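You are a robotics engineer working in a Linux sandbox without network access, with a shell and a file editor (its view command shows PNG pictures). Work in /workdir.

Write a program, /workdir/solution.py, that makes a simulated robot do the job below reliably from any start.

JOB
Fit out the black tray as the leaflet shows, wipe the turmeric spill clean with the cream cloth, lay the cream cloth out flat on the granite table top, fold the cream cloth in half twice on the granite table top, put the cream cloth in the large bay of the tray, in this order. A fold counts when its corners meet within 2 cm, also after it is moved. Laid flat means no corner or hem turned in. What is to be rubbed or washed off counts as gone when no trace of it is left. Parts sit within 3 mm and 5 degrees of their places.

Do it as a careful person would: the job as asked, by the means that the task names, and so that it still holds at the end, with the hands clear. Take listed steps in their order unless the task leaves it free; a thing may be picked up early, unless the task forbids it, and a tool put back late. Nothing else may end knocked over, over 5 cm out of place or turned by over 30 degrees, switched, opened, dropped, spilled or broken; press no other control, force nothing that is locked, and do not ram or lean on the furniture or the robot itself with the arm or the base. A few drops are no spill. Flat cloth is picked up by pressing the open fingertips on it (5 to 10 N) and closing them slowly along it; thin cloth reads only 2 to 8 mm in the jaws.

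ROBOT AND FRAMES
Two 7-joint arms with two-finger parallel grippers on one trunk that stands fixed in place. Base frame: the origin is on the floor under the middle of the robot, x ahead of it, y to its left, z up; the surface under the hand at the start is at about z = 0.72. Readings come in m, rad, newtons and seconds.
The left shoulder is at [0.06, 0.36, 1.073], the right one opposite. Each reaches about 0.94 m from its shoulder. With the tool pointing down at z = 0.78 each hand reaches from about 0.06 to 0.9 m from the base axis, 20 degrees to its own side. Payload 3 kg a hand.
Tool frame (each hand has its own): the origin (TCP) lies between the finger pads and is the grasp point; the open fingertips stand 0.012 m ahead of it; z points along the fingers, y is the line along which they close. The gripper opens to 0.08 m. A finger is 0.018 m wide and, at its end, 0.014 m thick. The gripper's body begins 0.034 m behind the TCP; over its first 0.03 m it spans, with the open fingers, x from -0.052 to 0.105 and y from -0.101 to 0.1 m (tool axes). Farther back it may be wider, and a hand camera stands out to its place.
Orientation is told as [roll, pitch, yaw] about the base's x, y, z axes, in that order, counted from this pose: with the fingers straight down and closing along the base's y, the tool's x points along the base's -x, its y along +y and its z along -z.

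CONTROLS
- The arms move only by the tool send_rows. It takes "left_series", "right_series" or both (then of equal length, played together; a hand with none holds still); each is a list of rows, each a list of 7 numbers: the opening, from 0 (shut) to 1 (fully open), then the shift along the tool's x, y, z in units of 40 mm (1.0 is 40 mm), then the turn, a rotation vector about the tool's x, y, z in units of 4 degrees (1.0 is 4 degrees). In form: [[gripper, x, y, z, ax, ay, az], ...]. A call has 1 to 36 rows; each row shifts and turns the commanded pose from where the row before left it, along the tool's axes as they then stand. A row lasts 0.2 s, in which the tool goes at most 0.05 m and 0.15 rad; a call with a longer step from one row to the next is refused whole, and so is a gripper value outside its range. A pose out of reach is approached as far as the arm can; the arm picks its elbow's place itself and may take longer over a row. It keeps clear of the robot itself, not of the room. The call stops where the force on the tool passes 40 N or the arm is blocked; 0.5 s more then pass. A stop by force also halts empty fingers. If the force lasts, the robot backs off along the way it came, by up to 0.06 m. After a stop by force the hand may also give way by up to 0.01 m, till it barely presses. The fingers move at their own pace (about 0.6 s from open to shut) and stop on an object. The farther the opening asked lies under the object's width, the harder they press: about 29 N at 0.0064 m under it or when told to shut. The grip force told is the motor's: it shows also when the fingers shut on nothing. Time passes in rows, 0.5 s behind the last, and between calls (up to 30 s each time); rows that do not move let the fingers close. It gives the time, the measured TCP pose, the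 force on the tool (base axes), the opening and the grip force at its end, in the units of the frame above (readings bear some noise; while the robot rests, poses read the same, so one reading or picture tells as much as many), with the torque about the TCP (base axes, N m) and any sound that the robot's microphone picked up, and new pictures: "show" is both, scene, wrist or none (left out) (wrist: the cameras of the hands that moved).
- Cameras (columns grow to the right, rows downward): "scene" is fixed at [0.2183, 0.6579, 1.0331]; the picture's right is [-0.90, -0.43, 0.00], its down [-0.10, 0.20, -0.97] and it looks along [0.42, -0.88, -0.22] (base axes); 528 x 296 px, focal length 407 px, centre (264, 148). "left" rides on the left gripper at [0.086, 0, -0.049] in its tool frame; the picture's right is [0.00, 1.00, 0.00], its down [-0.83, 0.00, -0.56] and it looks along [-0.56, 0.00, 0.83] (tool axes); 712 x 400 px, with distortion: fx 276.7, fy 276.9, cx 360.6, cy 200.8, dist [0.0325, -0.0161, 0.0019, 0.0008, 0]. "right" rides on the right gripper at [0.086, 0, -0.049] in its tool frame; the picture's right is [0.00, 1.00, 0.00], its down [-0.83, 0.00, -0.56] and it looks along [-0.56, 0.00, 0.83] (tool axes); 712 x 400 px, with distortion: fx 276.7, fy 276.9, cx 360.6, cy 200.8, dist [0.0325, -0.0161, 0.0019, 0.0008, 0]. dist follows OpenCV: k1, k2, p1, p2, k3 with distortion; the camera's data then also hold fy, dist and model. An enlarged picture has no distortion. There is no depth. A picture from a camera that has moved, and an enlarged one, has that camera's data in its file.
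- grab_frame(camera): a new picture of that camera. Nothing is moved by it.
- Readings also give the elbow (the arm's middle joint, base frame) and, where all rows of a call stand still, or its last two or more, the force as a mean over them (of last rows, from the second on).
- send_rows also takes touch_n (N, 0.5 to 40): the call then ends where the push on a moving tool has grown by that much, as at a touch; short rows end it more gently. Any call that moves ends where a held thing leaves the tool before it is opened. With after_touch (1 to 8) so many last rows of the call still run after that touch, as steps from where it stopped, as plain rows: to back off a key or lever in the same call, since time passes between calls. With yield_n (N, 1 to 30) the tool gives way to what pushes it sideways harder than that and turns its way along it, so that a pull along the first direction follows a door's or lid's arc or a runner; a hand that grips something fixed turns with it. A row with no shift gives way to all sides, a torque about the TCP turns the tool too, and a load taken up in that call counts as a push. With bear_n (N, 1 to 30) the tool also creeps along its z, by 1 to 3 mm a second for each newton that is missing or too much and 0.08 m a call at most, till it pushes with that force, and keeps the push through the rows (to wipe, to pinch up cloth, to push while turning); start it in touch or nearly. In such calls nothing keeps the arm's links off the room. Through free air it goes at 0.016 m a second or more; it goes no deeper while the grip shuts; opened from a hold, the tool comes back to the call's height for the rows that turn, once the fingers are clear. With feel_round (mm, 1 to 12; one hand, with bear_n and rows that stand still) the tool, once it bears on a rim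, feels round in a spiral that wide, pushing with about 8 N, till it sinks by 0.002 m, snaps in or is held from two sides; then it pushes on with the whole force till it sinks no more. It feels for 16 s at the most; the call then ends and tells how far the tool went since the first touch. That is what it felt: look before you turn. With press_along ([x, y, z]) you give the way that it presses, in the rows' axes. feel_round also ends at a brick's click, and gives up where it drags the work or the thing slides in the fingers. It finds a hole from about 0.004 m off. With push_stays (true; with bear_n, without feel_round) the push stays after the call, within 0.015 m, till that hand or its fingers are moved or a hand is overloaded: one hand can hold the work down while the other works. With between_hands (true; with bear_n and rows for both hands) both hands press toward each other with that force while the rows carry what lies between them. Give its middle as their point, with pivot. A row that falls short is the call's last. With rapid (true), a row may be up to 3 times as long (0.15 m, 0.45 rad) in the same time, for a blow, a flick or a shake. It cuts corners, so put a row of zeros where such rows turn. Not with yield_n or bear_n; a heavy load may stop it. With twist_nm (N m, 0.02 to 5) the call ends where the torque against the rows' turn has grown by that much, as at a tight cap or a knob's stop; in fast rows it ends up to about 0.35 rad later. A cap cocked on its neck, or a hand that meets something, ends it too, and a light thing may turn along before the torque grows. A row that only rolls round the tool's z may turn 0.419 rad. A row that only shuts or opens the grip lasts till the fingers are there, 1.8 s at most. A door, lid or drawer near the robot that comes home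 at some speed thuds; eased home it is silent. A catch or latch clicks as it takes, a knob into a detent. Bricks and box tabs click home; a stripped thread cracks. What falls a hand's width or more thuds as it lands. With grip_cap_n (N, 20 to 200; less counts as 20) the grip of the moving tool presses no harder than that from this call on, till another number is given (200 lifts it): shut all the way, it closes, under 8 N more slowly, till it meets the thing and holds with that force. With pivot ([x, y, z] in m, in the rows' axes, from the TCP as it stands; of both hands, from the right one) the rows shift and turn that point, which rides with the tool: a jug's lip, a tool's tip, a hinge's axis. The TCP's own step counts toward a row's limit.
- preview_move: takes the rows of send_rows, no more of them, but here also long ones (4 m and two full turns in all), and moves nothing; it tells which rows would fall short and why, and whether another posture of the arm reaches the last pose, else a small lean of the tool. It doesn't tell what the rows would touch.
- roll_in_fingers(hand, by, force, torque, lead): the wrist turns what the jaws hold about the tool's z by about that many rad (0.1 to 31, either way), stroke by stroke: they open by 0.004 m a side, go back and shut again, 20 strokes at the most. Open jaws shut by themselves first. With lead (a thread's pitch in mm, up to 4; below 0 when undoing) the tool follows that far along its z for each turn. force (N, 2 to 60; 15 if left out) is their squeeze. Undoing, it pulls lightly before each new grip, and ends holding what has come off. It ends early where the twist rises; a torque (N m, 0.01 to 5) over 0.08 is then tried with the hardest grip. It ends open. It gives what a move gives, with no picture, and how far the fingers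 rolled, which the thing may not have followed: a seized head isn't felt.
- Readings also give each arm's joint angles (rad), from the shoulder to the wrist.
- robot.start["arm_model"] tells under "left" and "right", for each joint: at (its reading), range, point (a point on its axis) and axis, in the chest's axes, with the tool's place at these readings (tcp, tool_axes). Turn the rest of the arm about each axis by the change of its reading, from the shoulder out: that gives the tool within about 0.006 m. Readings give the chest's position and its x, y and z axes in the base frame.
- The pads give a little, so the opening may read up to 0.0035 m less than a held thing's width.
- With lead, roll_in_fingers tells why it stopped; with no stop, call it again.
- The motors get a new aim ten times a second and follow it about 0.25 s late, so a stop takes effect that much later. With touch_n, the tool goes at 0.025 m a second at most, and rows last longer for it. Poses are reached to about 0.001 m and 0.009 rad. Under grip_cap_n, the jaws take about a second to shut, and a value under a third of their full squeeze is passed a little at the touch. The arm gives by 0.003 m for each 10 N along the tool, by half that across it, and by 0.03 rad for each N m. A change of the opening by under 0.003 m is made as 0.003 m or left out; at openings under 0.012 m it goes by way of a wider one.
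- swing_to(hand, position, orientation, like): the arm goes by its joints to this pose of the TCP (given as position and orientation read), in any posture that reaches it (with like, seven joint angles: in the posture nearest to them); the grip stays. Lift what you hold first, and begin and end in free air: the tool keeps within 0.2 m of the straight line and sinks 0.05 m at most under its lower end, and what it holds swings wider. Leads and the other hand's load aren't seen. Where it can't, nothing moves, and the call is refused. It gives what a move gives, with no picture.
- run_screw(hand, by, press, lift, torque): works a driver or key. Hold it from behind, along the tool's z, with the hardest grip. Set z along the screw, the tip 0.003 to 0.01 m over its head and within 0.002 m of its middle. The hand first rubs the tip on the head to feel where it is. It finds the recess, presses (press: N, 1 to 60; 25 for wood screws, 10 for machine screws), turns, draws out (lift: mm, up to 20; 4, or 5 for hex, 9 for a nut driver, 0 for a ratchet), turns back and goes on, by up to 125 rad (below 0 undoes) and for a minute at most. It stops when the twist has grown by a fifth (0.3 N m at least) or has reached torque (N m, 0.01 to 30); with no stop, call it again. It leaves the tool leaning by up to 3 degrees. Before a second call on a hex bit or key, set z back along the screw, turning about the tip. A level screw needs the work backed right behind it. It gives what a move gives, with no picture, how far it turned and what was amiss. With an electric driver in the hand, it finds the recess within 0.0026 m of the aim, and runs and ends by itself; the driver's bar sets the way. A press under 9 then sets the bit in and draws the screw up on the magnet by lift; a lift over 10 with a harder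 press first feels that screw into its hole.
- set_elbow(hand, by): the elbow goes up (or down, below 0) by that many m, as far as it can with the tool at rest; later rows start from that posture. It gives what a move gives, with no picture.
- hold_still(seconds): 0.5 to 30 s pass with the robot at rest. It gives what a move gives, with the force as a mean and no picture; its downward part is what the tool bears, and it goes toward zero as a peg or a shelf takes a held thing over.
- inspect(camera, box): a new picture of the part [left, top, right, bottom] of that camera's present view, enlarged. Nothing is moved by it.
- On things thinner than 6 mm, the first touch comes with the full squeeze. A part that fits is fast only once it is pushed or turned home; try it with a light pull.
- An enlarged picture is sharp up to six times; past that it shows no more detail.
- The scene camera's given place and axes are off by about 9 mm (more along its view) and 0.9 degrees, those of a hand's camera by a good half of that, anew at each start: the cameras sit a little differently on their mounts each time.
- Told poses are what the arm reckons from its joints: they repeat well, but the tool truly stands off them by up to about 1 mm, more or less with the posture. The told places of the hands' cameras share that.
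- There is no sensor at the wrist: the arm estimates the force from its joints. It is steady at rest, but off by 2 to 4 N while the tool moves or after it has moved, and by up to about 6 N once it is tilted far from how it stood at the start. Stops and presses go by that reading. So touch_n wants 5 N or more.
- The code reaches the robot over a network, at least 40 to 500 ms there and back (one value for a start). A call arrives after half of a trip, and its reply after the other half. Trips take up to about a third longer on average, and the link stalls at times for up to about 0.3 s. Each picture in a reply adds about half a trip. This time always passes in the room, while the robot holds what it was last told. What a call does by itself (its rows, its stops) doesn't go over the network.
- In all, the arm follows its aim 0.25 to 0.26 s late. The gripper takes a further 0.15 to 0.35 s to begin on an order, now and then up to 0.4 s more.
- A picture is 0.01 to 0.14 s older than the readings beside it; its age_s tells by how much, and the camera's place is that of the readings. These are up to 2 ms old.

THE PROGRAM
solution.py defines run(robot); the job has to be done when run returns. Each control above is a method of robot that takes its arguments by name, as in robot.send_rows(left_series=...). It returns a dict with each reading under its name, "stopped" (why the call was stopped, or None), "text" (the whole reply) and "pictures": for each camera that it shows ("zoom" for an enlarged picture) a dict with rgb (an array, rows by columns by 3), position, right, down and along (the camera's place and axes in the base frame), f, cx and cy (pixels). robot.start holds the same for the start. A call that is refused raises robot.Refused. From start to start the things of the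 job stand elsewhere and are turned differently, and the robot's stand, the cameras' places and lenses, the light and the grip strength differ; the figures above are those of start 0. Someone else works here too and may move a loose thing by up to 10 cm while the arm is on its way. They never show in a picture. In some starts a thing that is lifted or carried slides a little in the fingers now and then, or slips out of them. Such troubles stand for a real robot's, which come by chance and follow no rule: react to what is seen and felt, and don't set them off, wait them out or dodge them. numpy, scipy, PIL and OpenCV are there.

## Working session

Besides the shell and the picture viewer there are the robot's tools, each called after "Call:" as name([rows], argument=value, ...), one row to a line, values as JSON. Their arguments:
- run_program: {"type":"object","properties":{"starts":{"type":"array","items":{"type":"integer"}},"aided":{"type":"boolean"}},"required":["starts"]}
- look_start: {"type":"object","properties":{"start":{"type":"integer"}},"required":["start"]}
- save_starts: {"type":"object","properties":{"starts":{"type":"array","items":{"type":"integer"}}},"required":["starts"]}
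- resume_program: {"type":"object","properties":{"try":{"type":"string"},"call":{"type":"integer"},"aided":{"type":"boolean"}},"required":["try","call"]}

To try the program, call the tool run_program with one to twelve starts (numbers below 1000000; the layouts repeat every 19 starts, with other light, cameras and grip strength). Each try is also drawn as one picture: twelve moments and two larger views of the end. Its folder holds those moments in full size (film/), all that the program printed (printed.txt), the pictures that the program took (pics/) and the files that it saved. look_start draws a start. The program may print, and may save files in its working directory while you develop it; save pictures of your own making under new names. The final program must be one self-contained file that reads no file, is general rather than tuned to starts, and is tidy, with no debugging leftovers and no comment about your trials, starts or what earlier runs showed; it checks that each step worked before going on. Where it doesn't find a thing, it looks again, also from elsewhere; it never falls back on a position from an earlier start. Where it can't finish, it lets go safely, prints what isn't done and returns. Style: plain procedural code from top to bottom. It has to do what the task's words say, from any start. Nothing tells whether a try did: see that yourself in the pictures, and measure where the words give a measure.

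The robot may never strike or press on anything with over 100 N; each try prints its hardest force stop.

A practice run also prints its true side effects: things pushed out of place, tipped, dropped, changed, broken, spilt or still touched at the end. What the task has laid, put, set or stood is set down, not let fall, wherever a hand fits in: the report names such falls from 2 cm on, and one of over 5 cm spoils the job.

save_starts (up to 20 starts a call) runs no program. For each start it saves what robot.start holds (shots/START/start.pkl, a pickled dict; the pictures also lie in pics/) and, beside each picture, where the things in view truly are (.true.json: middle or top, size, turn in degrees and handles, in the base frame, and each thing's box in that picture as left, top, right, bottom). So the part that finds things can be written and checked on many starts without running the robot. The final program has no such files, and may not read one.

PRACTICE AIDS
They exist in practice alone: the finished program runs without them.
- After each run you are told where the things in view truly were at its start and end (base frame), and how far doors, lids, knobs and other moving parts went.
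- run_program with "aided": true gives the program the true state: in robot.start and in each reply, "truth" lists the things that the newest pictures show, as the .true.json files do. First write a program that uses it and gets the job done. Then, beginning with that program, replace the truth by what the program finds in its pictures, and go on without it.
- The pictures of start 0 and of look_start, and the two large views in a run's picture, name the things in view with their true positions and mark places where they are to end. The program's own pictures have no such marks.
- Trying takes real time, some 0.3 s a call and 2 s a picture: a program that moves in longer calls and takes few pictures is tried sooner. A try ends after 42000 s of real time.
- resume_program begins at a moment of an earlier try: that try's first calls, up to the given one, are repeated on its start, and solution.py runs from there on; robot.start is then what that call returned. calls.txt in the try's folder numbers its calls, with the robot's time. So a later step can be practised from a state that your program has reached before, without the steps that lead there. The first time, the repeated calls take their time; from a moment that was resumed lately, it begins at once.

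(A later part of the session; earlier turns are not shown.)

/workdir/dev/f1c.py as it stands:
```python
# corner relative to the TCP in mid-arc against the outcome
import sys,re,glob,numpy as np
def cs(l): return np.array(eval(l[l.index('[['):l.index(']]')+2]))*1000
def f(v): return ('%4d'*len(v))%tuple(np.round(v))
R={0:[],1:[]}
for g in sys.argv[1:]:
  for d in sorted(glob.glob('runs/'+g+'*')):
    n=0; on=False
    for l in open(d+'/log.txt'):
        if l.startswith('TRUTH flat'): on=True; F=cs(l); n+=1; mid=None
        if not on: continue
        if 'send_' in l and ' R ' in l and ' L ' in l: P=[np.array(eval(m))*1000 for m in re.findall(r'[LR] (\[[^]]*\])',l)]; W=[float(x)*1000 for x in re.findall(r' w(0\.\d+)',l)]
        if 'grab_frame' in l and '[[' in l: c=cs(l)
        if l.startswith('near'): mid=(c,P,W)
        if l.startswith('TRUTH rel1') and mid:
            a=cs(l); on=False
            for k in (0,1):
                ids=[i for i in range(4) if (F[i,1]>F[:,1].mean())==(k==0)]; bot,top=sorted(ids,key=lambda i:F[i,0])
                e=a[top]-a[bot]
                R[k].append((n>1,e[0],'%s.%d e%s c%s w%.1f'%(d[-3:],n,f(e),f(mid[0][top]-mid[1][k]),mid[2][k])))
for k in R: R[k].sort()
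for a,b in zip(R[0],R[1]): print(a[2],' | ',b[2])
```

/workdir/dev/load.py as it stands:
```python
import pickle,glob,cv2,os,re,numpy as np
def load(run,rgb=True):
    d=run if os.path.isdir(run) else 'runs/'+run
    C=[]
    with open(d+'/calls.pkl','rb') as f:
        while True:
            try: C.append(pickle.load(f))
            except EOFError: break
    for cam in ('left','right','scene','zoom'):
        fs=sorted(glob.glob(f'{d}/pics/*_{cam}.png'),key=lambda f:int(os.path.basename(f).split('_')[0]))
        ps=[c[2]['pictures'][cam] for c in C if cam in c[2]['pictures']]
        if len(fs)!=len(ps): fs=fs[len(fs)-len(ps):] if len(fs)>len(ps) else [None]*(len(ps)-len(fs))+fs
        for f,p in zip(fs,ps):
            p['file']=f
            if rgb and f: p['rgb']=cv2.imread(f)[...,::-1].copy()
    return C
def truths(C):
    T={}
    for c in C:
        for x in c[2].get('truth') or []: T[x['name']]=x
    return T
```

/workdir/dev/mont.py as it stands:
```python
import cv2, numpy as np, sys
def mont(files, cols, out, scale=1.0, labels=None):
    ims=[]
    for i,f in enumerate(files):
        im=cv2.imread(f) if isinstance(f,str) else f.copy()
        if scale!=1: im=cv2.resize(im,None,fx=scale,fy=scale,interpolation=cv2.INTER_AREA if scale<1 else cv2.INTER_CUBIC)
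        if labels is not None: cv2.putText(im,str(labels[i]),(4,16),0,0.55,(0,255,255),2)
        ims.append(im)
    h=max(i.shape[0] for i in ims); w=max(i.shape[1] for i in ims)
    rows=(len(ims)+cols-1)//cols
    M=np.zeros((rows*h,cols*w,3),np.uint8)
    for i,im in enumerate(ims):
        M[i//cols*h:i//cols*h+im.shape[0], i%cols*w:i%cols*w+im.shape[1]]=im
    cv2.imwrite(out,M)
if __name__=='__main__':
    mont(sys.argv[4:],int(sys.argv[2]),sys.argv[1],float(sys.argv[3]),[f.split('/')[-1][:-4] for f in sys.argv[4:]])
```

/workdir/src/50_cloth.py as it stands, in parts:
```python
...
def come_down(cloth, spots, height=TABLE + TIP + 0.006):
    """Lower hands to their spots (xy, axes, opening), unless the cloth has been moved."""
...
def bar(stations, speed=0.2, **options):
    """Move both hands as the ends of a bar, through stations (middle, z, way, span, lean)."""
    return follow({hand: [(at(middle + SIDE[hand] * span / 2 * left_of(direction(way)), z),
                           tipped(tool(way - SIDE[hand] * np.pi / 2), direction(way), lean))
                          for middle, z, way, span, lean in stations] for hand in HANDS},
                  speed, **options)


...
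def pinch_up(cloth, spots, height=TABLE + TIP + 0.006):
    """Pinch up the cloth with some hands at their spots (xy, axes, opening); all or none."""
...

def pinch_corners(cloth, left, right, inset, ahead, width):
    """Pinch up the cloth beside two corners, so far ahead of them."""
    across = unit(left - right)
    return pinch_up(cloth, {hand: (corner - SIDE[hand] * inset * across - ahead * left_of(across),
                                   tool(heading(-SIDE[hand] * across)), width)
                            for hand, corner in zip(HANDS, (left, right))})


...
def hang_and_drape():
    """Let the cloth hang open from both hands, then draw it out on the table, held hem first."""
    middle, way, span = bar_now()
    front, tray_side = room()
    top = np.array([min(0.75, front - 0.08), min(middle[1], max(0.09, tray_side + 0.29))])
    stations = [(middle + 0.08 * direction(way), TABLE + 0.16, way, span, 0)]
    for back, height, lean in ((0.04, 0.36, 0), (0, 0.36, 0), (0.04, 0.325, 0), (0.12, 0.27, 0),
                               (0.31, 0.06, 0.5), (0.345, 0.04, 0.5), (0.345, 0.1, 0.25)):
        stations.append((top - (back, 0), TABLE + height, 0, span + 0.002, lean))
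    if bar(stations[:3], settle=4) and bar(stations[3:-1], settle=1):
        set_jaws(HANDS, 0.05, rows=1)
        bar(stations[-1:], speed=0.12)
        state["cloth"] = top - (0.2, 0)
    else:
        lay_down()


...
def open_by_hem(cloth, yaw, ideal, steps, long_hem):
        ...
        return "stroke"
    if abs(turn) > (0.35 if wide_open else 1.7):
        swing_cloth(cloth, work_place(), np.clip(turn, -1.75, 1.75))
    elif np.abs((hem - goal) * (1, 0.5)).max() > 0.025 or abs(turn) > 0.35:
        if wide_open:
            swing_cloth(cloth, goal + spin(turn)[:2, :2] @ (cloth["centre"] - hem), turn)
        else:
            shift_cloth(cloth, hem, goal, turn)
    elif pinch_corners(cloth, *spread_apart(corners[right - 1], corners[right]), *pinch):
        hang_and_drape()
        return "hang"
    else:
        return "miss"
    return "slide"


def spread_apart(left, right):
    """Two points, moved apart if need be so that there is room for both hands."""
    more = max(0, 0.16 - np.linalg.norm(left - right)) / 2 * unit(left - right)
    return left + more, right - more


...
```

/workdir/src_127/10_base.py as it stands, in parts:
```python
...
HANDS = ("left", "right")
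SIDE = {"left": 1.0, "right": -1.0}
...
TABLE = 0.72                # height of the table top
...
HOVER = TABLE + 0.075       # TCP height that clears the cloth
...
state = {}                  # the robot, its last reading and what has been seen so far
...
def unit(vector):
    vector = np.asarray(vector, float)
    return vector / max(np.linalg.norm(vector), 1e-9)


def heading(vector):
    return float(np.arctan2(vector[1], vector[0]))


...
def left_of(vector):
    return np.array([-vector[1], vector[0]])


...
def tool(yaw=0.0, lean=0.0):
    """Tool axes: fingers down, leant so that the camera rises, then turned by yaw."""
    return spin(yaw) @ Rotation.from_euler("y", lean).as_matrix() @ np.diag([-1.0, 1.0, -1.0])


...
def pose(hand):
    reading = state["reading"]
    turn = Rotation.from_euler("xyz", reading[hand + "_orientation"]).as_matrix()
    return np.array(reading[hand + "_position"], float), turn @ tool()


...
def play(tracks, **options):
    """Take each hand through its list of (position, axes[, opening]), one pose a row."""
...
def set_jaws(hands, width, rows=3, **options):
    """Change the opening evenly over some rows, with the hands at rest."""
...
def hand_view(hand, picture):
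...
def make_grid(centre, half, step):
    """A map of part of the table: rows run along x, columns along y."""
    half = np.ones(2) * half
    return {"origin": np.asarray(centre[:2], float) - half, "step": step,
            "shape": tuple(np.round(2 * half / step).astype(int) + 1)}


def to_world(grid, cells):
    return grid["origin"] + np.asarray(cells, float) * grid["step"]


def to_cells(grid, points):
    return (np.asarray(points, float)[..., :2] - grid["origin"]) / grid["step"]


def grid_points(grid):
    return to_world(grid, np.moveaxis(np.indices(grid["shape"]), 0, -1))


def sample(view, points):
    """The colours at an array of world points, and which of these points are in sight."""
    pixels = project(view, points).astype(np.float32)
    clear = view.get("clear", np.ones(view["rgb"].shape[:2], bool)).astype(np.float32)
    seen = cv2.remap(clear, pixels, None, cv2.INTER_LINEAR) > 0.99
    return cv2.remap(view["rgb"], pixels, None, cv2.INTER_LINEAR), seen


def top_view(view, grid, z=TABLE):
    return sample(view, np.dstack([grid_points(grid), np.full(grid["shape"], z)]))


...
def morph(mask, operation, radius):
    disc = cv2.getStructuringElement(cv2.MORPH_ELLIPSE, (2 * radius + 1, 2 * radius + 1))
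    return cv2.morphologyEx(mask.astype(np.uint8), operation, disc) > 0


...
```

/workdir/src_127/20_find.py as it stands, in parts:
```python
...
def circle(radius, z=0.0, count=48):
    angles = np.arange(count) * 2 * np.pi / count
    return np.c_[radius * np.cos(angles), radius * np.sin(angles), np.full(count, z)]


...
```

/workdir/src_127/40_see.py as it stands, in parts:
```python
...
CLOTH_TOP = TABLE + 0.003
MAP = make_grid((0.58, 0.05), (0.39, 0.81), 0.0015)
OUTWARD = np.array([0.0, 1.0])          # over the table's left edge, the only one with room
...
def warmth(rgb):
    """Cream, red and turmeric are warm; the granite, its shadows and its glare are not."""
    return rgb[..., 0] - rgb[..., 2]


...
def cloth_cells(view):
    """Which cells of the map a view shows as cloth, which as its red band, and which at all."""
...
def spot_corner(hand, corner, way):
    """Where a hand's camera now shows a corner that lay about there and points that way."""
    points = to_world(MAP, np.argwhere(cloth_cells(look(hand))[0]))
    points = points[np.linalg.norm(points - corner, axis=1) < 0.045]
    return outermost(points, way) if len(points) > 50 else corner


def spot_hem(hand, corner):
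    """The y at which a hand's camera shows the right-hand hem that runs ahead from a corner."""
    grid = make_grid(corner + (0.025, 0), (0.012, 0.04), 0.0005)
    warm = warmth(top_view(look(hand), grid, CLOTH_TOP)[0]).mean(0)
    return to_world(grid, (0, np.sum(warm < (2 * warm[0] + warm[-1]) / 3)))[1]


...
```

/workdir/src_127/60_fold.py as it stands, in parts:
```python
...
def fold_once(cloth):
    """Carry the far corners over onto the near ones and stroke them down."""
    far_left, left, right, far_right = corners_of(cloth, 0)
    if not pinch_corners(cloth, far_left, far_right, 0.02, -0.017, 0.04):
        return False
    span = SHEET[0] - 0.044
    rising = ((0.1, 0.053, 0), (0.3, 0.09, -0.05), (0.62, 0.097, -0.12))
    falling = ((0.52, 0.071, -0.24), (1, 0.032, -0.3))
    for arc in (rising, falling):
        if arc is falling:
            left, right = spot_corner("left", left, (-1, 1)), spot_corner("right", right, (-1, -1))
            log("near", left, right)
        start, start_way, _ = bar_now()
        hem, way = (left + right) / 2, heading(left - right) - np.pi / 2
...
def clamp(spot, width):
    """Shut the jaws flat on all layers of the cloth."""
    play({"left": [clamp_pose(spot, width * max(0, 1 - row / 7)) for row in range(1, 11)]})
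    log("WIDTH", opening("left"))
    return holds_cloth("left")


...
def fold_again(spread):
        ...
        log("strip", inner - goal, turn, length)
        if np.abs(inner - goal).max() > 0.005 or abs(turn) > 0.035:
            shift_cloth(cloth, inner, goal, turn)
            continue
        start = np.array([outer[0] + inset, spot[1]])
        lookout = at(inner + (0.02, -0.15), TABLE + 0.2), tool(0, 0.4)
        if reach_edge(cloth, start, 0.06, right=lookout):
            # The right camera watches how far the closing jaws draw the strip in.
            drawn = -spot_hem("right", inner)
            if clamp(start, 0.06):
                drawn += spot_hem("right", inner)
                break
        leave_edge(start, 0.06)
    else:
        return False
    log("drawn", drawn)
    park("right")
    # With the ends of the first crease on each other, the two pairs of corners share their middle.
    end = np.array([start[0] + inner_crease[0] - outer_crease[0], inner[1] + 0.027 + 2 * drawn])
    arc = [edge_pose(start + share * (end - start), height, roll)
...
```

```bash
cd /workdir && grep -n "^def travel" -A32 src/30_parts.py src/20_find.py | cut -d- -f3-; cat > dev/sc.py <<'E'
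# accuracy of spot_corner from the hover before the first fold
import sys,glob,pickle; sys.path.insert(0,'dev')
from load import *
for f in sorted(glob.glob('src/*.py')): exec(open(f).read())
def log(*a): pass
for r in sorted(glob.glob('runs/128*')+glob.glob('runs/099*')):
    ns=[int(l.split()[2]) for l in open(r+'/log.txt') if l.startswith('STAGE flat')]
    if not ns: continue
    C=load(r,rgb=False); n=ns[0]; state.update(pickle.load(open(r+'/state_flat.pkl','rb')))
    k=[i for i in range(n+1,n+5) if 'left' in C[i][2]['pictures']][0]; state['reading']=C[k-1][2]
    p=C[k][2]['pictures']['left']; p['rgb']=cv2.imread(p['file'])[...,::-1].copy()
    look=lambda h: hand_view(h,p)
    T=np.array([x for x in C[k][2]['truth'] if 'cloth' in x['name']][0]['own_corners']); c=T[np.argmax(T[:,0]+T[:,1])]
    print(r[5:8],r[-3:],np.round(1000*(spot_corner('left',c[:2],(1,1))-c[:2]),1),round(1000*c[2]-721),end=' | ')
E
python3 dev/sc.py
```

```text
src/30_parts.py:30:def travel(goals):
    """Lift the hands off the cloth, take some of them to new poses and park the other."""
    low = {hand: [(at(pose(hand)[0], HOVER), pose(hand)[1])]
           for hand in HANDS if pose(hand)[0][2] < HOVER - 0.01}
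    if low:
        follow(low, speed=0.12)
    goals = {hand: goals.get(hand, rest_pose(hand)) for hand in HANDS}
    return follow({hand: [goal] for hand, goal in goals.items()}, speed=0.24, settle=1)


def look_from(hand, position, axes):
    """Bring a hand's camera somewhere, keeping high on the way, and take a picture."""
    rise(hand, min(position[2], TRAVEL))
    move(hand, position, axes, settle=1)
    return look(hand)


def survey(spot=None):
    """Views of a spot and then of the whole table, taken for as long as more are asked for."""
    stations = [("right", 0.46, -0.2, 0.32, 0, -0.15), ("left", 0.46, 0.2, 0.32, 0, -0.15),
                ("right", 0.5, -0.05, 0.32, 0, 0.4), ("right", 0.6, -0.35, 0.32, 0, 0.2),
                ("left", 0.55, 0.3, 0.32, 0, 0.4)]
    if spot is not None:
        hand, x = "left" if spot[1] > 0 else "right", min(spot[0], state["leaflet"][0][0] - 0.06)
        stations[:0] = [(hand, x, spot[1], 0.13, -SIDE[hand] * yaw, 0.2)
                        for yaw in (1.6, 2.8, 0, -1.3)]
    for hand, x, y, height, yaw, lean in stations:
        park(OTHER[hand])
        yield look_from(hand, (x, y, TABLE + height), tool(yaw, lean))


def calibrate():
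    """Learn how each hand camera sits from views of the granite, and find the leaflet."""
099 492 [-1.8 -0.8] 0 | 099 493 [-0.3  1.7] 0 | 099 494 [-2.8 -0.3] 0 | 099 496 [0.2 1.7] 0 | 099 497 [-0.  1.] 0 | 099 498 [ 0.4 -0.6] 0 | 099 499 [-0.8 -1.3] 0 | 099 500 [ 0.5 -0. ] 0 | 099 501 [0.2 0.2] 0 | 099 502 [-1.8 -1.8] 7 | 099 503 [0.5 1.5] 0 | 128 470 [-2.8 -3.2] 0 | 128 475 [-0.3 -1.8] 0 | 128 477 [-2.8 -4.8] 0 | 128 482 [-1. -1.] 0 | 128 491 [-3.5 -1. ] 0 | 128 492 [-2.  -1.5] 0 | 128 493 [-0.5 -1. ] 0 | 128 494 [-4.8 -0.3] 0 | 128 495 [-0.1  0.3] 0 | 128 497 [0.4 0.8] 0 | 128 498 [-0.3 -1.3] 0 | 
```

```bash
cd /workdir && cat > /tmp/v.py <<'E'
import sys,glob,pickle; sys.path.insert(0,'dev')
from load import *
from mont import mont
for f in sorted(glob.glob('src/*.py')): exec(open(f).read())
def log(*a): pass
ims=[];L=[]
for r in ['runs/128_start%d'%i for i in (494,491,477,470,495)]:
    n=[int(l.split()[2]) for l in open(r+'/log.txt') if l.startswith('STAGE flat')][0]
    C=load(r,rgb=False); state.update(pickle.load(open(r+'/state_flat.pkl','rb')))
    k=[i for i in range(n+1,n+5) if 'left' in C[i][2]['pictures']][0]; state['reading']=C[k-1][2]
    p=C[k][2]['pictures']['left']; p['rgb']=cv2.imread(p['file'])[...,::-1].copy(); v=hand_view('left',p)
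    T=np.array([x for x in C[k][2]['truth'] if 'cloth' in x['name']][0]['own_corners']); c=T[np.argmax(T[:,0]+T[:,1])]
    g=make_grid(c[:2]-0.01,0.025,0.0002); rgb,_=top_view(v,g,TABLE+0.002)
    im=np.clip(rgb**0.8*105,0,255).astype(np.uint8); cv2.circle(im,tuple(int(x) for x in to_cells(g,c)[::-1]),3,(0,0,255),-1)
    m=cloth_cells(v)[0]; e=m&~morph(m,cv2.MORPH_ERODE,1)
    for q in to_world(MAP,np.argwhere(e)): cv2.circle(im,tuple(int(x) for x in to_cells(g,q)[::-1]),1,(0,255,0),-1)
    ims.append(im[::-1,::-1,::-1].copy()); L.append(r[-3:]); print(state['mount']['left'].round(4),state['grey']['left'])
mont(ims,5,'view/a.png',1,L)
E
python3 /tmp/v.py
```

```text
[0.0009 0.     0.0075 0.0038 0.0053 0.0017] [77.69238 66.46875 62.0625 ]
[-0.0014 -0.0006 -0.0071  0.0083  0.0033 -0.0099] [85.078125 85.57422  89.32422 ]
[ 0.0006  0.0039 -0.0064 -0.0089  0.0108 -0.0007] [69.12891 70.91992 69.47656]
[-0.0038 -0.0011 -0.0032  0.0049 -0.0016  0.0027] [62.82715 61.5     62.68164]
[ 0.0009  0.0039 -0.0006  0.0071  0.0098  0.0082] [63.17383  64.825195 65.73633 ]
```

View /workdir/view/a.png

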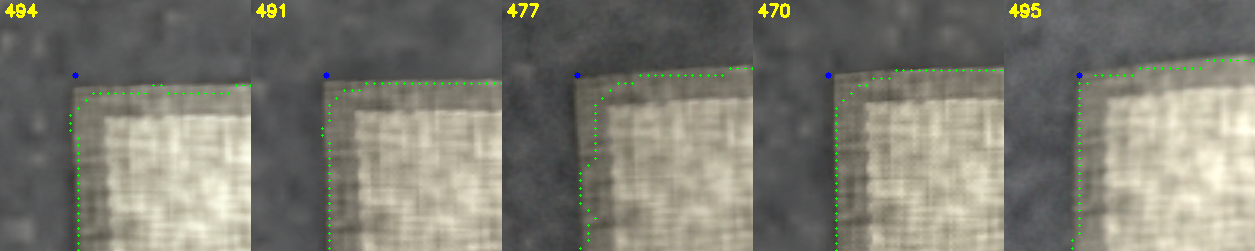

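```bash
cd /workdir && cat dev/sub.py | head -20 && python3 - <<'E'
import sys; sys.path.insert(0,'dev')
def sub(f,a,b):
    s=open(f).read(); assert s.count(a)==1,(f,a,s.count(a)); open(f,'w').write(s.replace(a,b))
sub('src/40_see.py','''def spot_hem(hand, corner):
    """The y at which a hand's camera shows the right-hand hem that runs ahead from a corner."""
    grid = make_grid(corner + (0.025, 0), (0.012, 0.04), 0.0005)
    warm = warmth(top_view(look(hand), grid, CLOTH_TOP)[0]).mean(0)
    return to_world(grid, (0, np.sum(warm < (2 * warm[0] + warm[-1]) / 3)))[1]
''','''def spot_hem(hand, point, way):
    """How far out beyond a point a hand's camera shows the hem that faces that way."""
    points = point + grid_points(make_grid((0, 0), (0.03, 0.01), 0.0005)) @ [way, left_of(way)]
    warm = warmth(sample(look(hand), np.insert(points, 2, CLOTH_TOP, axis=2))[0]).mean(1)
    return 0.03 - 0.0005 * np.argmax(warm[::-1] > (warm[:20].mean() + 2 * warm[-1]) / 3)
''')
sub('src/60_fold.py','''            drawn = -spot_hem("right", inner)
            if clamp(start, 0.06):
                drawn += spot_hem("right", inner)
''','''            drawn = spot_hem("right", inner + (0.025, 0), -OUTWARD)
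            if clamp(start, 0.06):
                drawn -= spot_hem("right", inner + (0.025, 0), -OUTWARD)
''')
sub('src/50_cloth.py','''def pinch_corners(cloth, left, right, inset, ahead, width):
    """Pinch up the cloth beside two corners, so far ahead of them."""
    across = unit(left - right)
    return pinch_up(cloth, {hand: (corner - SIDE[hand] * inset * across - ahead * left_of(across),
                                   tool(heading(-SIDE[hand] * across)), width)
                            for hand, corner in zip(HANDS, (left, right))})
''','''def corner_spots(left, right, inset, ahead, width):
    """Spots for pinching up the cloth beside two corners, so far ahead of them."""
    across = unit(left - right)
    return {hand: (corner - SIDE[hand] * inset * across - ahead * left_of(across),
                   tool(heading(-SIDE[hand] * across)), width)
            for hand, corner in zip(HANDS, (left, right))}
''')
sub('src/50_cloth.py','pinch_corners(cloth, *spread_apart(corners[right - 1], corners[right]), *pinch):','pinch_up(cloth, corner_spots(*spread_apart(corners[right - 1], corners[right]), *pinch)):')
sub('src/60_fold.py','''    if not pinch_corners(cloth, far_left, far_right, 0.02, -0.017, 0.04):
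        return False
''','''    spots, ahead = corner_spots(far_left, far_right, 0.02, -0.016, 0.042), left_of(unit(far_right - far_left))
    if not come_down(cloth, spots, HOVER):
        return False
    # The outer fingers come down just off the hem, so that none of it sticks out of the pleats.
    for hand, (xy, axes, width) in spots.items():
        spots[hand] = xy + spot_hem(hand, xy + 0.016 * ahead, ahead) * ahead, axes, width
        log("hem", hand, spots[hand][0] - xy)
    if not pinch_up(cloth, spots):
        return False
''')
sub('src/50_cloth.py','''(0.345, 0.04, 0.5), (0.345, 0.1, 0.25)):''','''(0.345, 0.04, 0.5), (0.34, 0.017, 0)):''')
sub('src/50_cloth.py','''bar(stations[3:-1], settle=1):
        set_jaws(HANDS, 0.05, rows=1)
        bar(stations[-1:], speed=0.12)
''','''bar(stations[3:], settle=1):
        # Opened on the table, the fingertips pull the pleats flat.
        play({hand: [pose(hand)] * 5 for hand in HANDS}, bear_n=8)
        set_jaws(HANDS, 0.05, rows=6, bear_n=8)
''')
E
grep -n pinch_corners src/*.py; sed -i 's/CAP=560/CAP=760/' dev/wrap.py; dev/build.sh
```

```text
def sub(path,old,new):
    s=open(path).read()
    assert s.count(old)==1,(path,s.count(old),old[:60])
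    open(path,'w').write(s.replace(old,new))
def redef(path,name,new):
    "replace a top-level function"
    import re
    s=open(path).read()
    m=re.search(r'^def %s\(.*?(?=^\S(?<!\)))'%name,s+'\nX',re.S|re.M)
    a=m.start(); m2=re.compile(r'\n\n\n(?=\S)|\n*\Z').search(s,a); 
    end=m2.start()
    new=new.strip('\n')
    s=s[:a]+new+s[end:] if new else s[:a]+s[m2.end():]
    open(path,'w').write(s.rstrip('\n')+'\n')
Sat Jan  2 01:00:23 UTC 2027
```

Call:
run_program(starts=[470,471,492,493,497,475,491,477,495,498,482,494], aided=true)

```text
start 470: the program ran to its end; ended at 763 s after 374 calls; force stops 1, the hardest at 47 N; side effects: none; picture: runs/129_start470/film.png
truly, at the start (base frame, m): yellow rack middle [0.742, -0.099, 0.734], turned -135.0 degrees; white soap tub middle [0.631, 0.007, 0.742], turned 142.0 degrees; green scourer middle [0.697, 0.139, 0.73], turned 46.0 degrees; cream cloth middle [0.621, 0.365, 0.725], its own corners [[0.616, 0.398, 0.725], [0.469, 0.225, 0.724], [0.544, 0.367, 0.722], [0.777, 0.502, 0.721]], 56% lying open; turmeric spill middle [0.59, 0.05, 0.72], turned -90.0 degrees; granite table top top [0.65, 0.05, 0.72], turned -90.0 degrees; large bay of the tray top [0.602, -0.285, 0.724], turned -90.0 degrees; black tray middle [0.645, -0.285, 0.733], turned -90.0 degrees
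truly, at the end (base frame, m): yellow rack middle [0.764, -0.248, 0.738], turned -91.0 degrees; white soap tub middle [0.761, -0.348, 0.746], turned 155.0 degrees; green scourer middle [0.765, -0.248, 0.762], turned -91.0 degrees; cream cloth middle [0.606, 0.034, 0.726], its own corners [[0.444, -0.066, 0.721], [0.478, 0.103, 0.755], [0.725, -0.08, 0.721], [0.778, 0.013, 0.722]], 54% lying open; granite table top top [0.65, 0.05, 0.72], turned -90.0 degrees; large bay of the tray top [0.605, -0.28, 0.724], turned -92.0 degrees; black tray middle [0.647, -0.281, 0.733], turned -92.0 degrees; leaflet middle [0.916, 0.123, 0.853], turned -90.0 degrees
EXC SystemError: time cap

start 471: the program ran to its end; ended at 630 s after 342 calls; force stops 0; side effects: none; picture: runs/129_start471/film.png
truly, at the start (base frame, m): yellow rack middle [0.791, -0.035, 0.734], turned 85.0 degrees; white soap tub middle [0.738, 0.125, 0.742], turned -113.0 degrees; green scourer middle [0.633, -0.111, 0.73], turned 153.0 degrees; cream cloth middle [0.634, 0.313, 0.725], its own corners [[0.633, 0.348, 0.725], [0.47, 0.189, 0.724], [0.558, 0.323, 0.722], [0.803, 0.436, 0.721]], 57% lying open; turmeric spill middle [0.59, -0.05, 0.72], turned -90.0 degrees; granite table top top [0.65, -0.05, 0.72], turned -90.0 degrees; large bay of the tray top [0.602, -0.385, 0.724], turned -90.0 degrees; black tray middle [0.645, -0.385, 0.733], turned -90.0 degrees
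truly, at the end (base frame, m): yellow rack middle [0.759, -0.352, 0.738], turned 90.0 degrees; white soap tub middle [0.759, -0.452, 0.746], turned -53.0 degrees; green scourer middle [0.76, -0.351, 0.762], turned 89.0 degrees; cream cloth middle [0.602, -0.389, 0.729], its own corners [[0.517, -0.455, 0.729], [0.519, -0.451, 0.728], [0.519, -0.456, 0.726], [0.525, -0.457, 0.725]], 26% lying open; granite table top top [0.65, -0.05, 0.72], turned -90.0 degrees; large bay of the tray top [0.6, -0.387, 0.724], turned -90.0 degrees; black tray middle [0.643, -0.387, 0.733], turned -90.0 degrees
The job is done.

start 492: the program ran to its end; ended at 531 s after 283 calls; force stops 0; side effects: none; picture: runs/129_start492/film.png
truly, at the start (base frame, m): yellow rack middle [0.64, -0.149, 0.734], turned -113.0 degrees; white soap tub middle [0.628, 0.026, 0.742], turned -90.0 degrees; green scourer middle [0.712, 0.002, 0.73], turned 104.0 degrees; cream cloth middle [0.606, 0.27, 0.725], its own corners [[0.609, 0.304, 0.725], [0.431, 0.162, 0.724], [0.531, 0.287, 0.722], [0.786, 0.375, 0.721]], 56% lying open; turmeric spill middle [0.59, -0.05, 0.72], turned -90.0 degrees; granite table top top [0.65, -0.05, 0.72], turned -90.0 degrees; large bay of the tray top [0.602, -0.385, 0.724], turned -90.0 degrees; black tray middle [0.645, -0.385, 0.733], turned -90.0 degrees; leaflet middle [0.895, -0.011, 0.853], turned -90.0 degrees
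truly, at the end (base frame, m): yellow rack middle [0.761, -0.352, 0.738], turned -90.0 degrees; white soap tub middle [0.762, -0.453, 0.746], turned -75.0 degrees; green scourer middle [0.763, -0.351, 0.762], turned 90.0 degrees; cream cloth middle [0.607, -0.389, 0.732], its own corners [[0.531, -0.471, 0.726], [0.536, -0.468, 0.725], [0.529, -0.457, 0.729], [0.527, -0.456, 0.728]], 26% lying open; granite table top top [0.65, -0.05, 0.72], turned -90.0 degrees; large bay of the tray top [0.603, -0.389, 0.724], turned -90.0 degrees; black tray middle [0.645, -0.389, 0.733], turned -90.0 degrees
The job is done.

start 493: the program ran to its end; ended at 624 s after 338 calls; force stops 0; side effects: none; picture: runs/129_start493/film.png
truly, at the start (base frame, m): yellow rack middle [0.69, -0.14, 0.734], turned -123.0 degrees; white soap tub middle [0.747, 0.043, 0.742], turned -96.0 degrees; green scourer middle [0.813, -0.139, 0.73], turned -1.0 degrees; cream cloth middle [0.659, 0.281, 0.725], its own corners [[0.667, 0.314, 0.725], [0.468, 0.203, 0.724], [0.588, 0.31, 0.722], [0.854, 0.356, 0.721]], 57% lying open; turmeric spill middle [0.64, -0.05, 0.72], turned -90.0 degrees; granite table top top [0.7, -0.05, 0.72], turned -90.0 degrees; large bay of the tray top [0.653, -0.385, 0.724], turned -90.0 degrees; black tray middle [0.695, -0.385, 0.733], turned -90.0 degrees
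truly, at the end (base frame, m): yellow rack middle [0.808, -0.349, 0.738], turned -90.0 degrees; white soap tub middle [0.809, -0.449, 0.746], turned -20.0 degrees; green scourer middle [0.81, -0.348, 0.762], turned 90.0 degrees; cream cloth middle [0.655, -0.388, 0.73], its own corners [[0.578, -0.465, 0.729], [0.583, -0.462, 0.726], [0.572, -0.456, 0.729], [0.571, -0.45, 0.728]], 28% lying open; granite table top top [0.7, -0.05, 0.72], turned -90.0 degrees; large bay of the tray top [0.651, -0.385, 0.724], turned -90.0 degrees; black tray middle [0.693, -0.385, 0.733], turned -90.0 degrees
The job is done.

start 497: the program ran to its end; ended at 538 s after 286 calls; force stops 0; side effects: none; picture: runs/129_start497/film.png
truly, at the start (base frame, m): yellow rack middle [0.659, -0.189, 0.734], turned -89.0 degrees; white soap tub middle [0.586, -0.081, 0.742], turned 144.0 degrees; green scourer middle [0.732, -0.041, 0.73], turned -5.0 degrees; cream cloth middle [0.632, 0.263, 0.725], its own corners [[0.646, 0.295, 0.725], [0.431, 0.216, 0.724], [0.567, 0.303, 0.722], [0.837, 0.307, 0.721]], 57% lying open; turmeric spill middle [0.64, -0.05, 0.72], turned -90.0 degrees; granite table top top [0.7, -0.05, 0.72], turned -90.0 degrees; large bay of the tray top [0.652, -0.385, 0.724], turned -90.0 degrees; black tray middle [0.695, -0.385, 0.733], turned -90.0 degrees
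truly, at the end (base frame, m): yellow rack middle [0.807, -0.351, 0.738], turned -90.0 degrees; white soap tub middle [0.807, -0.45, 0.746], turned 160.0 degrees; green scourer middle [0.808, -0.35, 0.762], turned 90.0 degrees; cream cloth middle [0.652, -0.39, 0.729], its own corners [[0.574, -0.469, 0.726], [0.581, -0.466, 0.725], [0.571, -0.459, 0.729], [0.57, -0.458, 0.728]], 28% lying open; granite table top top [0.7, -0.05, 0.72], turned -90.0 degrees; large bay of the tray top [0.649, -0.387, 0.724], turned -90.0 degrees; black tray middle [0.691, -0.387, 0.733], turned -90.0 degrees
The job is done.

start 475: the program ran to its end; ended at 479 s after 257 calls; force stops 0; side effects: none; picture: runs/129_start475/film.png
truly, at the start (base frame, m): yellow rack middle [0.742, -0.272, 0.734], turned -100.0 degrees; white soap tub middle [0.706, -0.069, 0.742], turned -57.0 degrees; green scourer middle [0.601, -0.287, 0.73], turned 88.0 degrees; cream cloth middle [0.582, 0.195, 0.725], its own corners [[0.594, 0.227, 0.725], [0.382, 0.143, 0.724], [0.515, 0.233, 0.722], [0.785, 0.244, 0.721]], 57% lying open; turmeric spill middle [0.59, -0.15, 0.72], turned -90.0 degrees; granite table top top [0.65, -0.15, 0.72], turned -90.0 degrees; large bay of the tray top [0.602, -0.485, 0.724], turned -90.0 degrees; black tray middle [0.645, -0.485, 0.733], turned -90.0 degrees
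truly, at the end (base frame, m): yellow rack middle [0.76, -0.452, 0.738], turned -90.0 degrees; white soap tub middle [0.759, -0.552, 0.746], turned -42.0 degrees; green scourer middle [0.761, -0.452, 0.762], turned 90.0 degrees; cream cloth middle [0.602, -0.49, 0.729], its own corners [[0.521, -0.566, 0.727], [0.528, -0.563, 0.725], [0.524, -0.556, 0.73], [0.523, -0.555, 0.728]], 27% lying open; granite table top top [0.65, -0.15, 0.72], turned -90.0 degrees; large bay of the tray top [0.601, -0.487, 0.724], turned -91.0 degrees; black tray middle [0.644, -0.487, 0.733], turned -91.0 degrees
The job is done.

start 491: the program ran to its end; ended at 705 s after 352 calls; force stops 1, the hardest at 47 N; side effects: none; picture: runs/129_start491/film.png
truly, at the start (base frame, m): yellow rack middle [0.682, -0.094, 0.734], turned -116.0 degrees; white soap tub middle [0.694, 0.186, 0.742], turned -79.0 degrees; green scourer middle [0.617, 0.11, 0.73], turned 97.0 degrees; cream cloth middle [0.634, 0.366, 0.725], its own corners [[0.636, 0.4, 0.725], [0.461, 0.253, 0.724], [0.559, 0.381, 0.722], [0.812, 0.476, 0.721]], 56% lying open; turmeric spill middle [0.59, 0.05, 0.72], turned -90.0 degrees; granite table top top [0.65, 0.05, 0.72], turned -90.0 degrees; large bay of the tray top [0.603, -0.285, 0.724], turned -90.0 degrees; black tray middle [0.645, -0.285, 0.733], turned -90.0 degrees
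truly, at the end (base frame, m): yellow rack middle [0.76, -0.248, 0.738], turned -90.0 degrees; white soap tub middle [0.759, -0.349, 0.746], turned -5.0 degrees; green scourer middle [0.76, -0.247, 0.762], turned 90.0 degrees; cream cloth middle [0.606, -0.287, 0.729], its own corners [[0.524, -0.36, 0.726], [0.532, -0.356, 0.725], [0.52, -0.352, 0.728], [0.52, -0.35, 0.727]], 28% lying open; granite table top top [0.65, 0.05, 0.72], turned -90.0 degrees; large bay of the tray top [0.601, -0.285, 0.724], turned -90.0 degrees; black tray middle [0.644, -0.285, 0.733], turned -90.0 degrees
The job is done.

start 477: the program ran to its end; ended at 761 s after 358 calls; force stops 0; side effects: none; picture: runs/129_start477/film.png
truly, at the start (base frame, m): yellow rack middle [0.761, 0.063, 0.734], turned 108.0 degrees; white soap tub middle [0.686, 0.175, 0.742], turned -104.0 degrees; green scourer middle [0.632, -0.002, 0.73], turned -79.0 degrees; cream cloth middle [0.642, 0.349, 0.725], its own corners [[0.645, 0.381, 0.724], [0.47, 0.236, 0.724], [0.566, 0.363, 0.722], [0.818, 0.461, 0.721]], 57% lying open; turmeric spill middle [0.59, 0.05, 0.72], turned -90.0 degrees; granite table top top [0.65, 0.05, 0.72], turned -90.0 degrees; large bay of the tray top [0.602, -0.285, 0.724], turned -90.0 degrees; black tray middle [0.645, -0.285, 0.733], turned -90.0 degrees
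truly, at the end (base frame, m): yellow rack middle [0.715, 0.036, 0.738], turned 90.0 degrees; white soap tub middle [0.714, -0.065, 0.746], turned -45.0 degrees; green scourer middle [0.716, 0.036, 0.762], turned -90.0 degrees; cream cloth middle [0.451, 0.688, 0.724], its own corners [[0.367, 0.756, 0.717], [0.37, 0.752, 0.721], [0.363, 0.751, 0.713], [0.365, 0.751, 0.717]], 27% lying open; granite table top top [0.65, 0.05, 0.72], turned -90.0 degrees; large bay of the tray top [0.556, 0.0, 0.724], turned -90.0 degrees
EXC SystemError: time cap

start 495: the program ran to its end; ended at 766 s after 343 calls; force stops 2, the hardest at 62 N; side effects: wd cloth is still touched; picture: runs/129_start495/film.png
truly, at the start (base frame, m): yellow rack middle [0.654, -0.241, 0.734], turned 118.0 degrees; white soap tub middle [0.707, 0.032, 0.742], turned -92.0 degrees; green scourer middle [0.743, -0.107, 0.73], turned -44.0 degrees; cream cloth middle [0.601, 0.231, 0.725], its own corners [[0.607, 0.264, 0.725], [0.416, 0.141, 0.724], [0.528, 0.255, 0.722], [0.79, 0.32, 0.721]], 57% lying open; turmeric spill middle [0.59, -0.1, 0.72], turned -90.0 degrees; granite table top top [0.65, -0.1, 0.72], turned -90.0 degrees; large bay of the tray top [0.602, -0.435, 0.724], turned -90.0 degrees; black tray middle [0.645, -0.435, 0.733], turned -90.0 degrees
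truly, at the end (base frame, m): yellow rack middle [0.76, -0.399, 0.738], turned 90.0 degrees; white soap tub middle [0.761, -0.499, 0.746], turned -77.0 degrees; green scourer middle [0.761, -0.398, 0.762], turned -90.0 degrees; cream cloth middle [0.509, 0.038, 0.725], its own corners [[0.684, -0.103, 0.721], [0.628, 0.166, 0.725], [0.383, 0.149, 0.72], [0.352, -0.094, 0.722]], 81% lying open; granite table top top [0.65, -0.1, 0.72], turned -90.0 degrees; large bay of the tray top [0.602, -0.435, 0.724], turned -90.0 degrees; black tray middle [0.644, -0.435, 0.733], turned -90.0 degrees
EXC SystemError: time cap

start 498: the program ran to its end; ended at 656 s after 355 calls; force stops 0; side effects: none; picture: runs/129_start498/film.png
truly, at the start (base frame, m): yellow rack middle [0.673, -0.198, 0.734], turned -48.0 degrees; white soap tub middle [0.771, -0.067, 0.742], turned 74.0 degrees; green scourer middle [0.572, -0.03, 0.73], turned 109.0 degrees; cream cloth middle [0.604, 0.242, 0.725], its own corners [[0.595, 0.276, 0.725], [0.472, 0.083, 0.724], [0.528, 0.234, 0.722], [0.74, 0.4, 0.721]], 56% lying open; turmeric spill middle [0.59, -0.1, 0.72], turned -90.0 degrees; granite table top top [0.65, -0.1, 0.72], turned -90.0 degrees; large bay of the tray top [0.602, -0.435, 0.724], turned -90.0 degrees; black tray middle [0.645, -0.435, 0.733], turned -90.0 degrees
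truly, at the end (base frame, m): yellow rack middle [0.758, -0.404, 0.738], turned -90.0 degrees; white soap tub middle [0.757, -0.505, 0.746], turned 153.0 degrees; green scourer middle [0.759, -0.403, 0.762], turned 90.0 degrees; cream cloth middle [0.601, -0.443, 0.73], its own corners [[0.518, -0.508, 0.73], [0.519, -0.506, 0.728], [0.519, -0.515, 0.726], [0.527, -0.517, 0.725]], 26% lying open; granite table top top [0.65, -0.1, 0.72], turned -90.0 degrees; large bay of the tray top [0.6, -0.44, 0.724], turned -90.0 degrees; black tray middle [0.642, -0.44, 0.733], turned -90.0 degrees
The job is done.

start 482: the program ran to its end; ended at 543 s after 267 calls; force stops 0; side effects: none; picture: runs/129_start482/film.png
truly, at the start (base frame, m): yellow rack middle [0.624, -0.198, 0.734], turned 25.0 degrees; white soap tub middle [0.537, -0.059, 0.742], turned -44.0 degrees; green scourer middle [0.724, -0.085, 0.73], turned -25.0 degrees; cream cloth middle [0.584, 0.253, 0.725], its own corners [[0.577, 0.286, 0.725], [0.443, 0.102, 0.724], [0.507, 0.249, 0.722], [0.728, 0.404, 0.721]], 57% lying open; turmeric spill middle [0.59, -0.05, 0.72], turned -90.0 degrees; granite table top top [0.65, -0.05, 0.72], turned -90.0 degrees; large bay of the tray top [0.602, -0.385, 0.724], turned -90.0 degrees; black tray middle [0.645, -0.385, 0.733], turned -90.0 degrees
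truly, at the end (base frame, m): yellow rack middle [0.758, -0.349, 0.738], turned 90.0 degrees; white soap tub middle [0.759, -0.449, 0.746], turned -28.0 degrees; green scourer middle [0.759, -0.349, 0.762], turned -90.0 degrees; cream cloth middle [0.602, -0.388, 0.728], its own corners [[0.523, -0.465, 0.727], [0.529, -0.463, 0.725], [0.526, -0.461, 0.73], [0.524, -0.46, 0.728]], 27% lying open; granite table top top [0.65, -0.05, 0.72], turned -90.0 degrees; large bay of the tray top [0.6, -0.385, 0.724], turned -90.0 degrees; black tray middle [0.643, -0.385, 0.733], turned -90.0 degrees
The job is done.

start 494: the program ran to its end; ended at 763 s after 304 calls; force stops 0; side effects: none; picture: runs/129_start494/film.png
truly, at the start (base frame, m): yellow rack middle [0.742, -0.272, 0.734], turned -100.0 degrees; white soap tub middle [0.706, -0.069, 0.742], turned -57.0 degrees; green scourer middle [0.601, -0.287, 0.73], turned 88.0 degrees; cream cloth middle [0.582, 0.195, 0.725], its own corners [[0.594, 0.227, 0.725], [0.382, 0.143, 0.724], [0.515, 0.233, 0.722], [0.785, 0.244, 0.721]], 57% lying open; turmeric spill middle [0.59, -0.15, 0.72], turned -90.0 degrees; granite table top top [0.65, -0.15, 0.72], turned -90.0 degrees; large bay of the tray top [0.603, -0.485, 0.724], turned -90.0 degrees; black tray middle [0.645, -0.485, 0.733], turned -90.0 degrees
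truly, at the end (base frame, m): yellow rack middle [0.761, -0.449, 0.738], turned -90.0 degrees; white soap tub middle [0.761, -0.549, 0.746], turned -42.0 degrees; green scourer middle [0.762, -0.449, 0.762], turned 90.0 degrees; cream cloth middle [0.573, 0.108, 0.727], its own corners [[0.435, -0.058, 0.721], [0.671, -0.013, 0.721], [0.716, 0.12, 0.721], [0.527, 0.283, 0.722]], 65% lying open; granite table top top [0.65, -0.15, 0.72], turned -90.0 degrees; large bay of the tray top [0.603, -0.485, 0.724], turned -90.0 degrees; leaflet middle [0.934, -0.135, 0.853], turned -96.0 degrees
EXC SystemError: time cap
```

```bash
cd /workdir; cat > dev/lf.sh <<'E'
for d in runs/$1*; do echo -n "${d: -3}: "; awk '/STAGE flat/{exit} /^sheet/{s=$0; sub(/.*\] /,"",s); printf "%s | ", s}' $d/log.txt | sed 's/slide/s/g; s/stroke/K/g; s/miss/M/g; s/^0.5[0-9] 0 | 0.6[0-9] 0 K | 0.6[0-9] 0 K s/../' | cut -c1-110 | tr -d '\n'; grep '^flat' $d/log.txt | sed -n '4p' | sed 's/\[\[.*//'; done
E
python3 dev/f1r.py 1 129; python3 dev/f1c.py 129 | grep '\.1 '; bash dev/lf.sh 129; python3 dev/k.py 129
```

```text
471 z0  1  0 bot  -1  -1 e   2   0  10 >   0  -1   8 | z0  0  2 bot  -3   0 e  11   4  12 >   7   4   9 [-3, -14] [2.5, 2.5] 
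475 z0  1  0 bot  -2   2 e  -4   1   9 >  -5   1   8 | z0  0  1 bot  -2   0 e  16   1  20 >   4   1  13 [5, -11] [2.5, 2.5] 
477 z0  1  0 bot  -6   5 e  -4  -2  12 >  -5  -2  10 | z0  0  1 bot  -3  -5 e  16   1  20 >   4   2  14 [10, 2] [2.9, 3.1] 
482 z0  1  0 bot   0   2 e   1  -1   9 >   0  -1   7 | z0  0  1 bot  -2  -1 e  13   1  20 >   3   0  13 [-2, -17] [2.5, 2.5] 
491 z0  2  0 bot   0   2 e -10  -1   6 > -10  -1   6 | z0  0  1 bot  -4  -3 e  19   1  20 >   8   1  14 [11, 1] [2.6, 2.6] 
492 z0  1  0 bot  -1   3 e  -4  -1  14 >  -8  -1  11 | z0  0  1 bot  -3  -1 e  19   0  21 >   6  -1  13 [5, 3] [2.9, 2.6] 
493 z0  1  0 bot  -1   1 e  -4  -1  12 >  -7  -1   8 | z0  0  1 bot  -4  -2 e  19   1  20 >   7  -1  13 [3, 3] [2.9, 2.9] 
497 z0  1  0 bot  -2   1 e   0   2  12 >  -2   2   9 | z0  0  1 bot  -4  -6 e  13   2  20 >   4   1  14 [0, -23] [2.5, 2.5] 
498 z0  1  0 bot  -1  -1 e   6   1  14 >   1   1  11 | z0  0  2 bot  -4  -2 e  17   1  19 >   6   1   9 [-8, 4] [2.6, 2.6] 
491.1 e -10  -1   6 c   3  24 -12 w2.6  |  471.1 e  11   4  12 c   2 -17 -12 w2.5
475.1 e  -4   1   9 c   2  25 -13 w2.5  |  482.1 e  13   1  20 c   2 -22 -12 w2.5
477.1 e  -4  -2  12 c   4  24 -13 w2.9  |  497.1 e  13   2  20 c   2 -21 -13 w2.5
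492.1 e  -4  -1  14 c   2  24 -13 w2.9  |  475.1 e  16   1  20 c   2 -18 -13 w2.5
493.1 e  -4  -1  12 c   2  24 -13 w2.9  |  477.1 e  16   1  20 c   1 -21 -12 w3.1
497.1 e   0   2  12 c   2  23 -13 w2.5  |  498.1 e  17   1  19 c   3 -21 -12 w2.6
482.1 e   1  -1   9 c   2  23 -13 w2.5  |  491.1 e  19   1  20 c   2 -21 -13 w2.6
471.1 e   2   0  10 c   2  21 -13 w2.5  |  492.1 e  19   0  21 c   2 -20 -13 w2.6
498.1 e   6   1  14 c   2  22 -12 w2.6  |  493.1 e  19   1  20 c   3 -20 -13 w2.9
470: .. | 0.85 1 | 0.88 1 s | 0.9 1 s s | 0.95 1 s s s | 0.75 2 | 0.83 2 K | 0.86 2 K s | 0.88 2 K s s | 0.9 2 K s flat [-64.  -6. -41.  -3.] [2. 8. 3. 2.] 
471: .. | 0.81 1 | 0.83 1 s | 0.85 1 s s | 0.83 1 s s s | 0.89 2 | 0.98 2 s | 0.97 2 s | flat [-69.  -8. -51.  -3.] [-1. 17. -4. -1.] 
475: .. | 0.96 1 | 0.96 1 | flat [-11.  -6. -12.  -1.] [-0.  3. -2.  1.] 
477: .. | 0.87 1 | 0.91 1 s | 0.93 1 s s | 0.93 1 s s s | 0.8 2 | 0.79 2 s | 0.79 2 s s | 0.78 2 s s s | 0.94 3 | 0flat [-54.  -8. -38.  -2.] [-1.  5.  6. -1.] 
482: .. | 0.95 1 | 0.96 1 s | 0.97 1 s | flat [-21.  -5.  -6.  -4.] [ 2. 11.  3. -1.] 
491: .. | 0.84 1 | 0.86 1 s | 0.89 1 s s | 0.93 1 s s s | 0.92 2 | 0.95 2 s | 0.89 3 | 0.92 3 s | 0.96 3 s s | 0.96flat [-71.  -8. -33.  -2.] [-1.  3. -1.  2.] 
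492: .. | 0.86 1 | 0.9 1 s | 0.93 1 s s | 0.96 1 s s s | 0.95 1 s s s | flat [-58.  -6. -28.  -4.] [ 2. -1.  1.  1.] 
493: .. | 0.88 1 | 0.94 1 s | 0.94 1 s s | 0.95 1 s s | 0.96 1 s s s | 0.96 1 s s s | flat [-59.  -6. -22.  -1.] [-1. -1.  1.  1.] 
494: .. | 0.82 1 | 0.82 1 s | 0.83 1 s s | 0.85 1 s s s | 0.81 2 | 0.83 2 s | 0.83 2 s s | 0.82 2 s s s | 0.84 3 | flat [-74.  -5. -42.  -5.] [ 0.  4.  0. -1.] 
495: .. | 0.9 1 | 0.95 1 s | 0.9 2 | 0.86 2 s | 0.89 3 | 0.89 3 s | 0.77 4 | 0.71 4 s | 0.71 4 s K | 0.71 4 s K K |flat [-22.  -2. -43.  -4.] [ 1. -1.  1. 12.] 
497: .. | 0.89 1 | 0.95 1 s | 0.96 1 s s | 0.96 1 s s | flat [-42.  -5. -30.  -2.] [ 2. 10. -0.  3.] 
498: .. | 0.83 1 | 0.87 1 s | 0.9 1 s s | 0.92 1 s s s | 0.89 2 | 0.94 2 s | 0.96 2 s s | 0.96 2 s s | flat [-72.  -6. -38.  -5.] [1. 6. 4. 1.] 
470 | SystemError: time cap
471 | flat(10) | f1 -7,-4,-9 0,1,-8 | dr 1 | fold2 -2,4,1 -6,0,-3 0,4,-1 =7 | fold2 -2,4,1 -6,0,-3 0,4,-1 =7 | held w4.5 5,1,9 -2,5,-2 3,-1,-1 =14 | in w4.2 6,-6,-8 -1,3,4 2,4,-1 =17 | stowed 6,-1,-1 -2,1,3 0,5,2 =9
475 | flat(5) | f1 -5,1,8 4,1,13 | dr 2 | fold2 0,1,1 2,-5,2 3,-2,9 =10 | fold2 0,1,1 2,-5,2 3,-2,9 =10 | held w4.7 1,-1,2 -3,3,2 4,-1,6 =9 | in w4.3 3,-12,-15 -4,-20,-12 0,-18,-18 =25 | stowed -1,1,-2 -3,-10,-3 4,-7,-5 =11
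477 | flat(15) | f1 -5,-2,10 4,2,14 | dr 4 | fold2 1,2,2 -4,3,2 1,7,5 =9 | fold2 1,2,2 -4,3,2 1,7,5 =9 | SystemError: time cap | SystemError: time cap
482 | flat(6) | f1 0,-1,7 3,0,13 | dr 3 | fold2 -1,0,2 0,-3,2 0,1,4 =4 | fold2 -1,0,2 0,-3,2 0,1,4 =4 | held w4.8 -1,0,2 -3,-2,2 3,-1,7 =8 | in w4.5 -1,-6,-7 -5,-9,-10 3,-13,-15 =20 | stowed -2,1,-2 -3,-4,-3 3,-2,-5 =7
491 | flat(13) | f1 -10,-1,6 8,1,14 | dr 3 | fold2 4,0,2 -2,3,2 3,8,4 =9 | fold2 4,0,2 -2,3,2 3,8,4 =9 | held w4.5 1,-4,5 5,2,6 9,-4,10 =14 | in w4.2 -1,-2,-9 2,-8,-2 8,-6,-11 =15 | stowed 0,2,-1 4,-8,-2 12,-4,-3 =14
492 | flat(8) | f1 -8,-1,11 6,-1,13 | dr 2 | fold2 2,-1,1 -5,-1,1 0,3,4 =7 | fold2 2,-1,1 -5,-1,1 0,3,4 =7 | held w4.6 -1,-4,5 0,4,7 5,0,10 =11 | in w4.3 0,-12,-14 0,-18,-4 6,-19,-12 =23 | stowed -2,1,-1 2,-14,-3 7,-11,-4 =16
493 | flat(9) | f1 -7,-1,8 7,-1,13 | dr 2 | fold2 5,0,1 -5,4,0 -1,8,3 =11 | fold2 5,0,1 -5,4,0 -1,8,3 =11 | held w4.4 -2,-5,4 6,6,3 10,1,8 =14 | in w4.2 -1,-5,-17 2,-10,-3 7,-10,-9 =18 | stowed -1,6,-1 6,-9,0 11,-6,-3 =17
494 | SystemError: time cap
495 | SystemError: time cap
497 | flat(7) | f1 -2,2,9 4,1,14 | dr 3 | fold2 0,1,2 -3,2,2 -1,9,4 =10 | fold2 0,1,2 -3,2,2 -1,9,4 =10 | held w4.7 0,-1,4 3,3,5 10,0,10 =14 | in w4.3 -1,-8,-12 2,-13,-3 8,-13,-12 =19 | stowed -1,1,-1 3,-10,-3 10,-7,-4 =14
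498 | flat(11) | f1 -6,-1,-9 -1,-1,-11 | dr 2 | fold2 -1,4,1 0,2,-3 4,3,-1 =5 | fold2 -1,4,1 0,2,-3 4,3,-1 =5 | held w4.6 7,3,7 0,0,-3 2,-4,-1 =13 | in w4.3 8,-8,-7 3,10,8 1,10,-2 =24 | stowed 8,-2,-1 -1,7,4 0,9,2 =14
```

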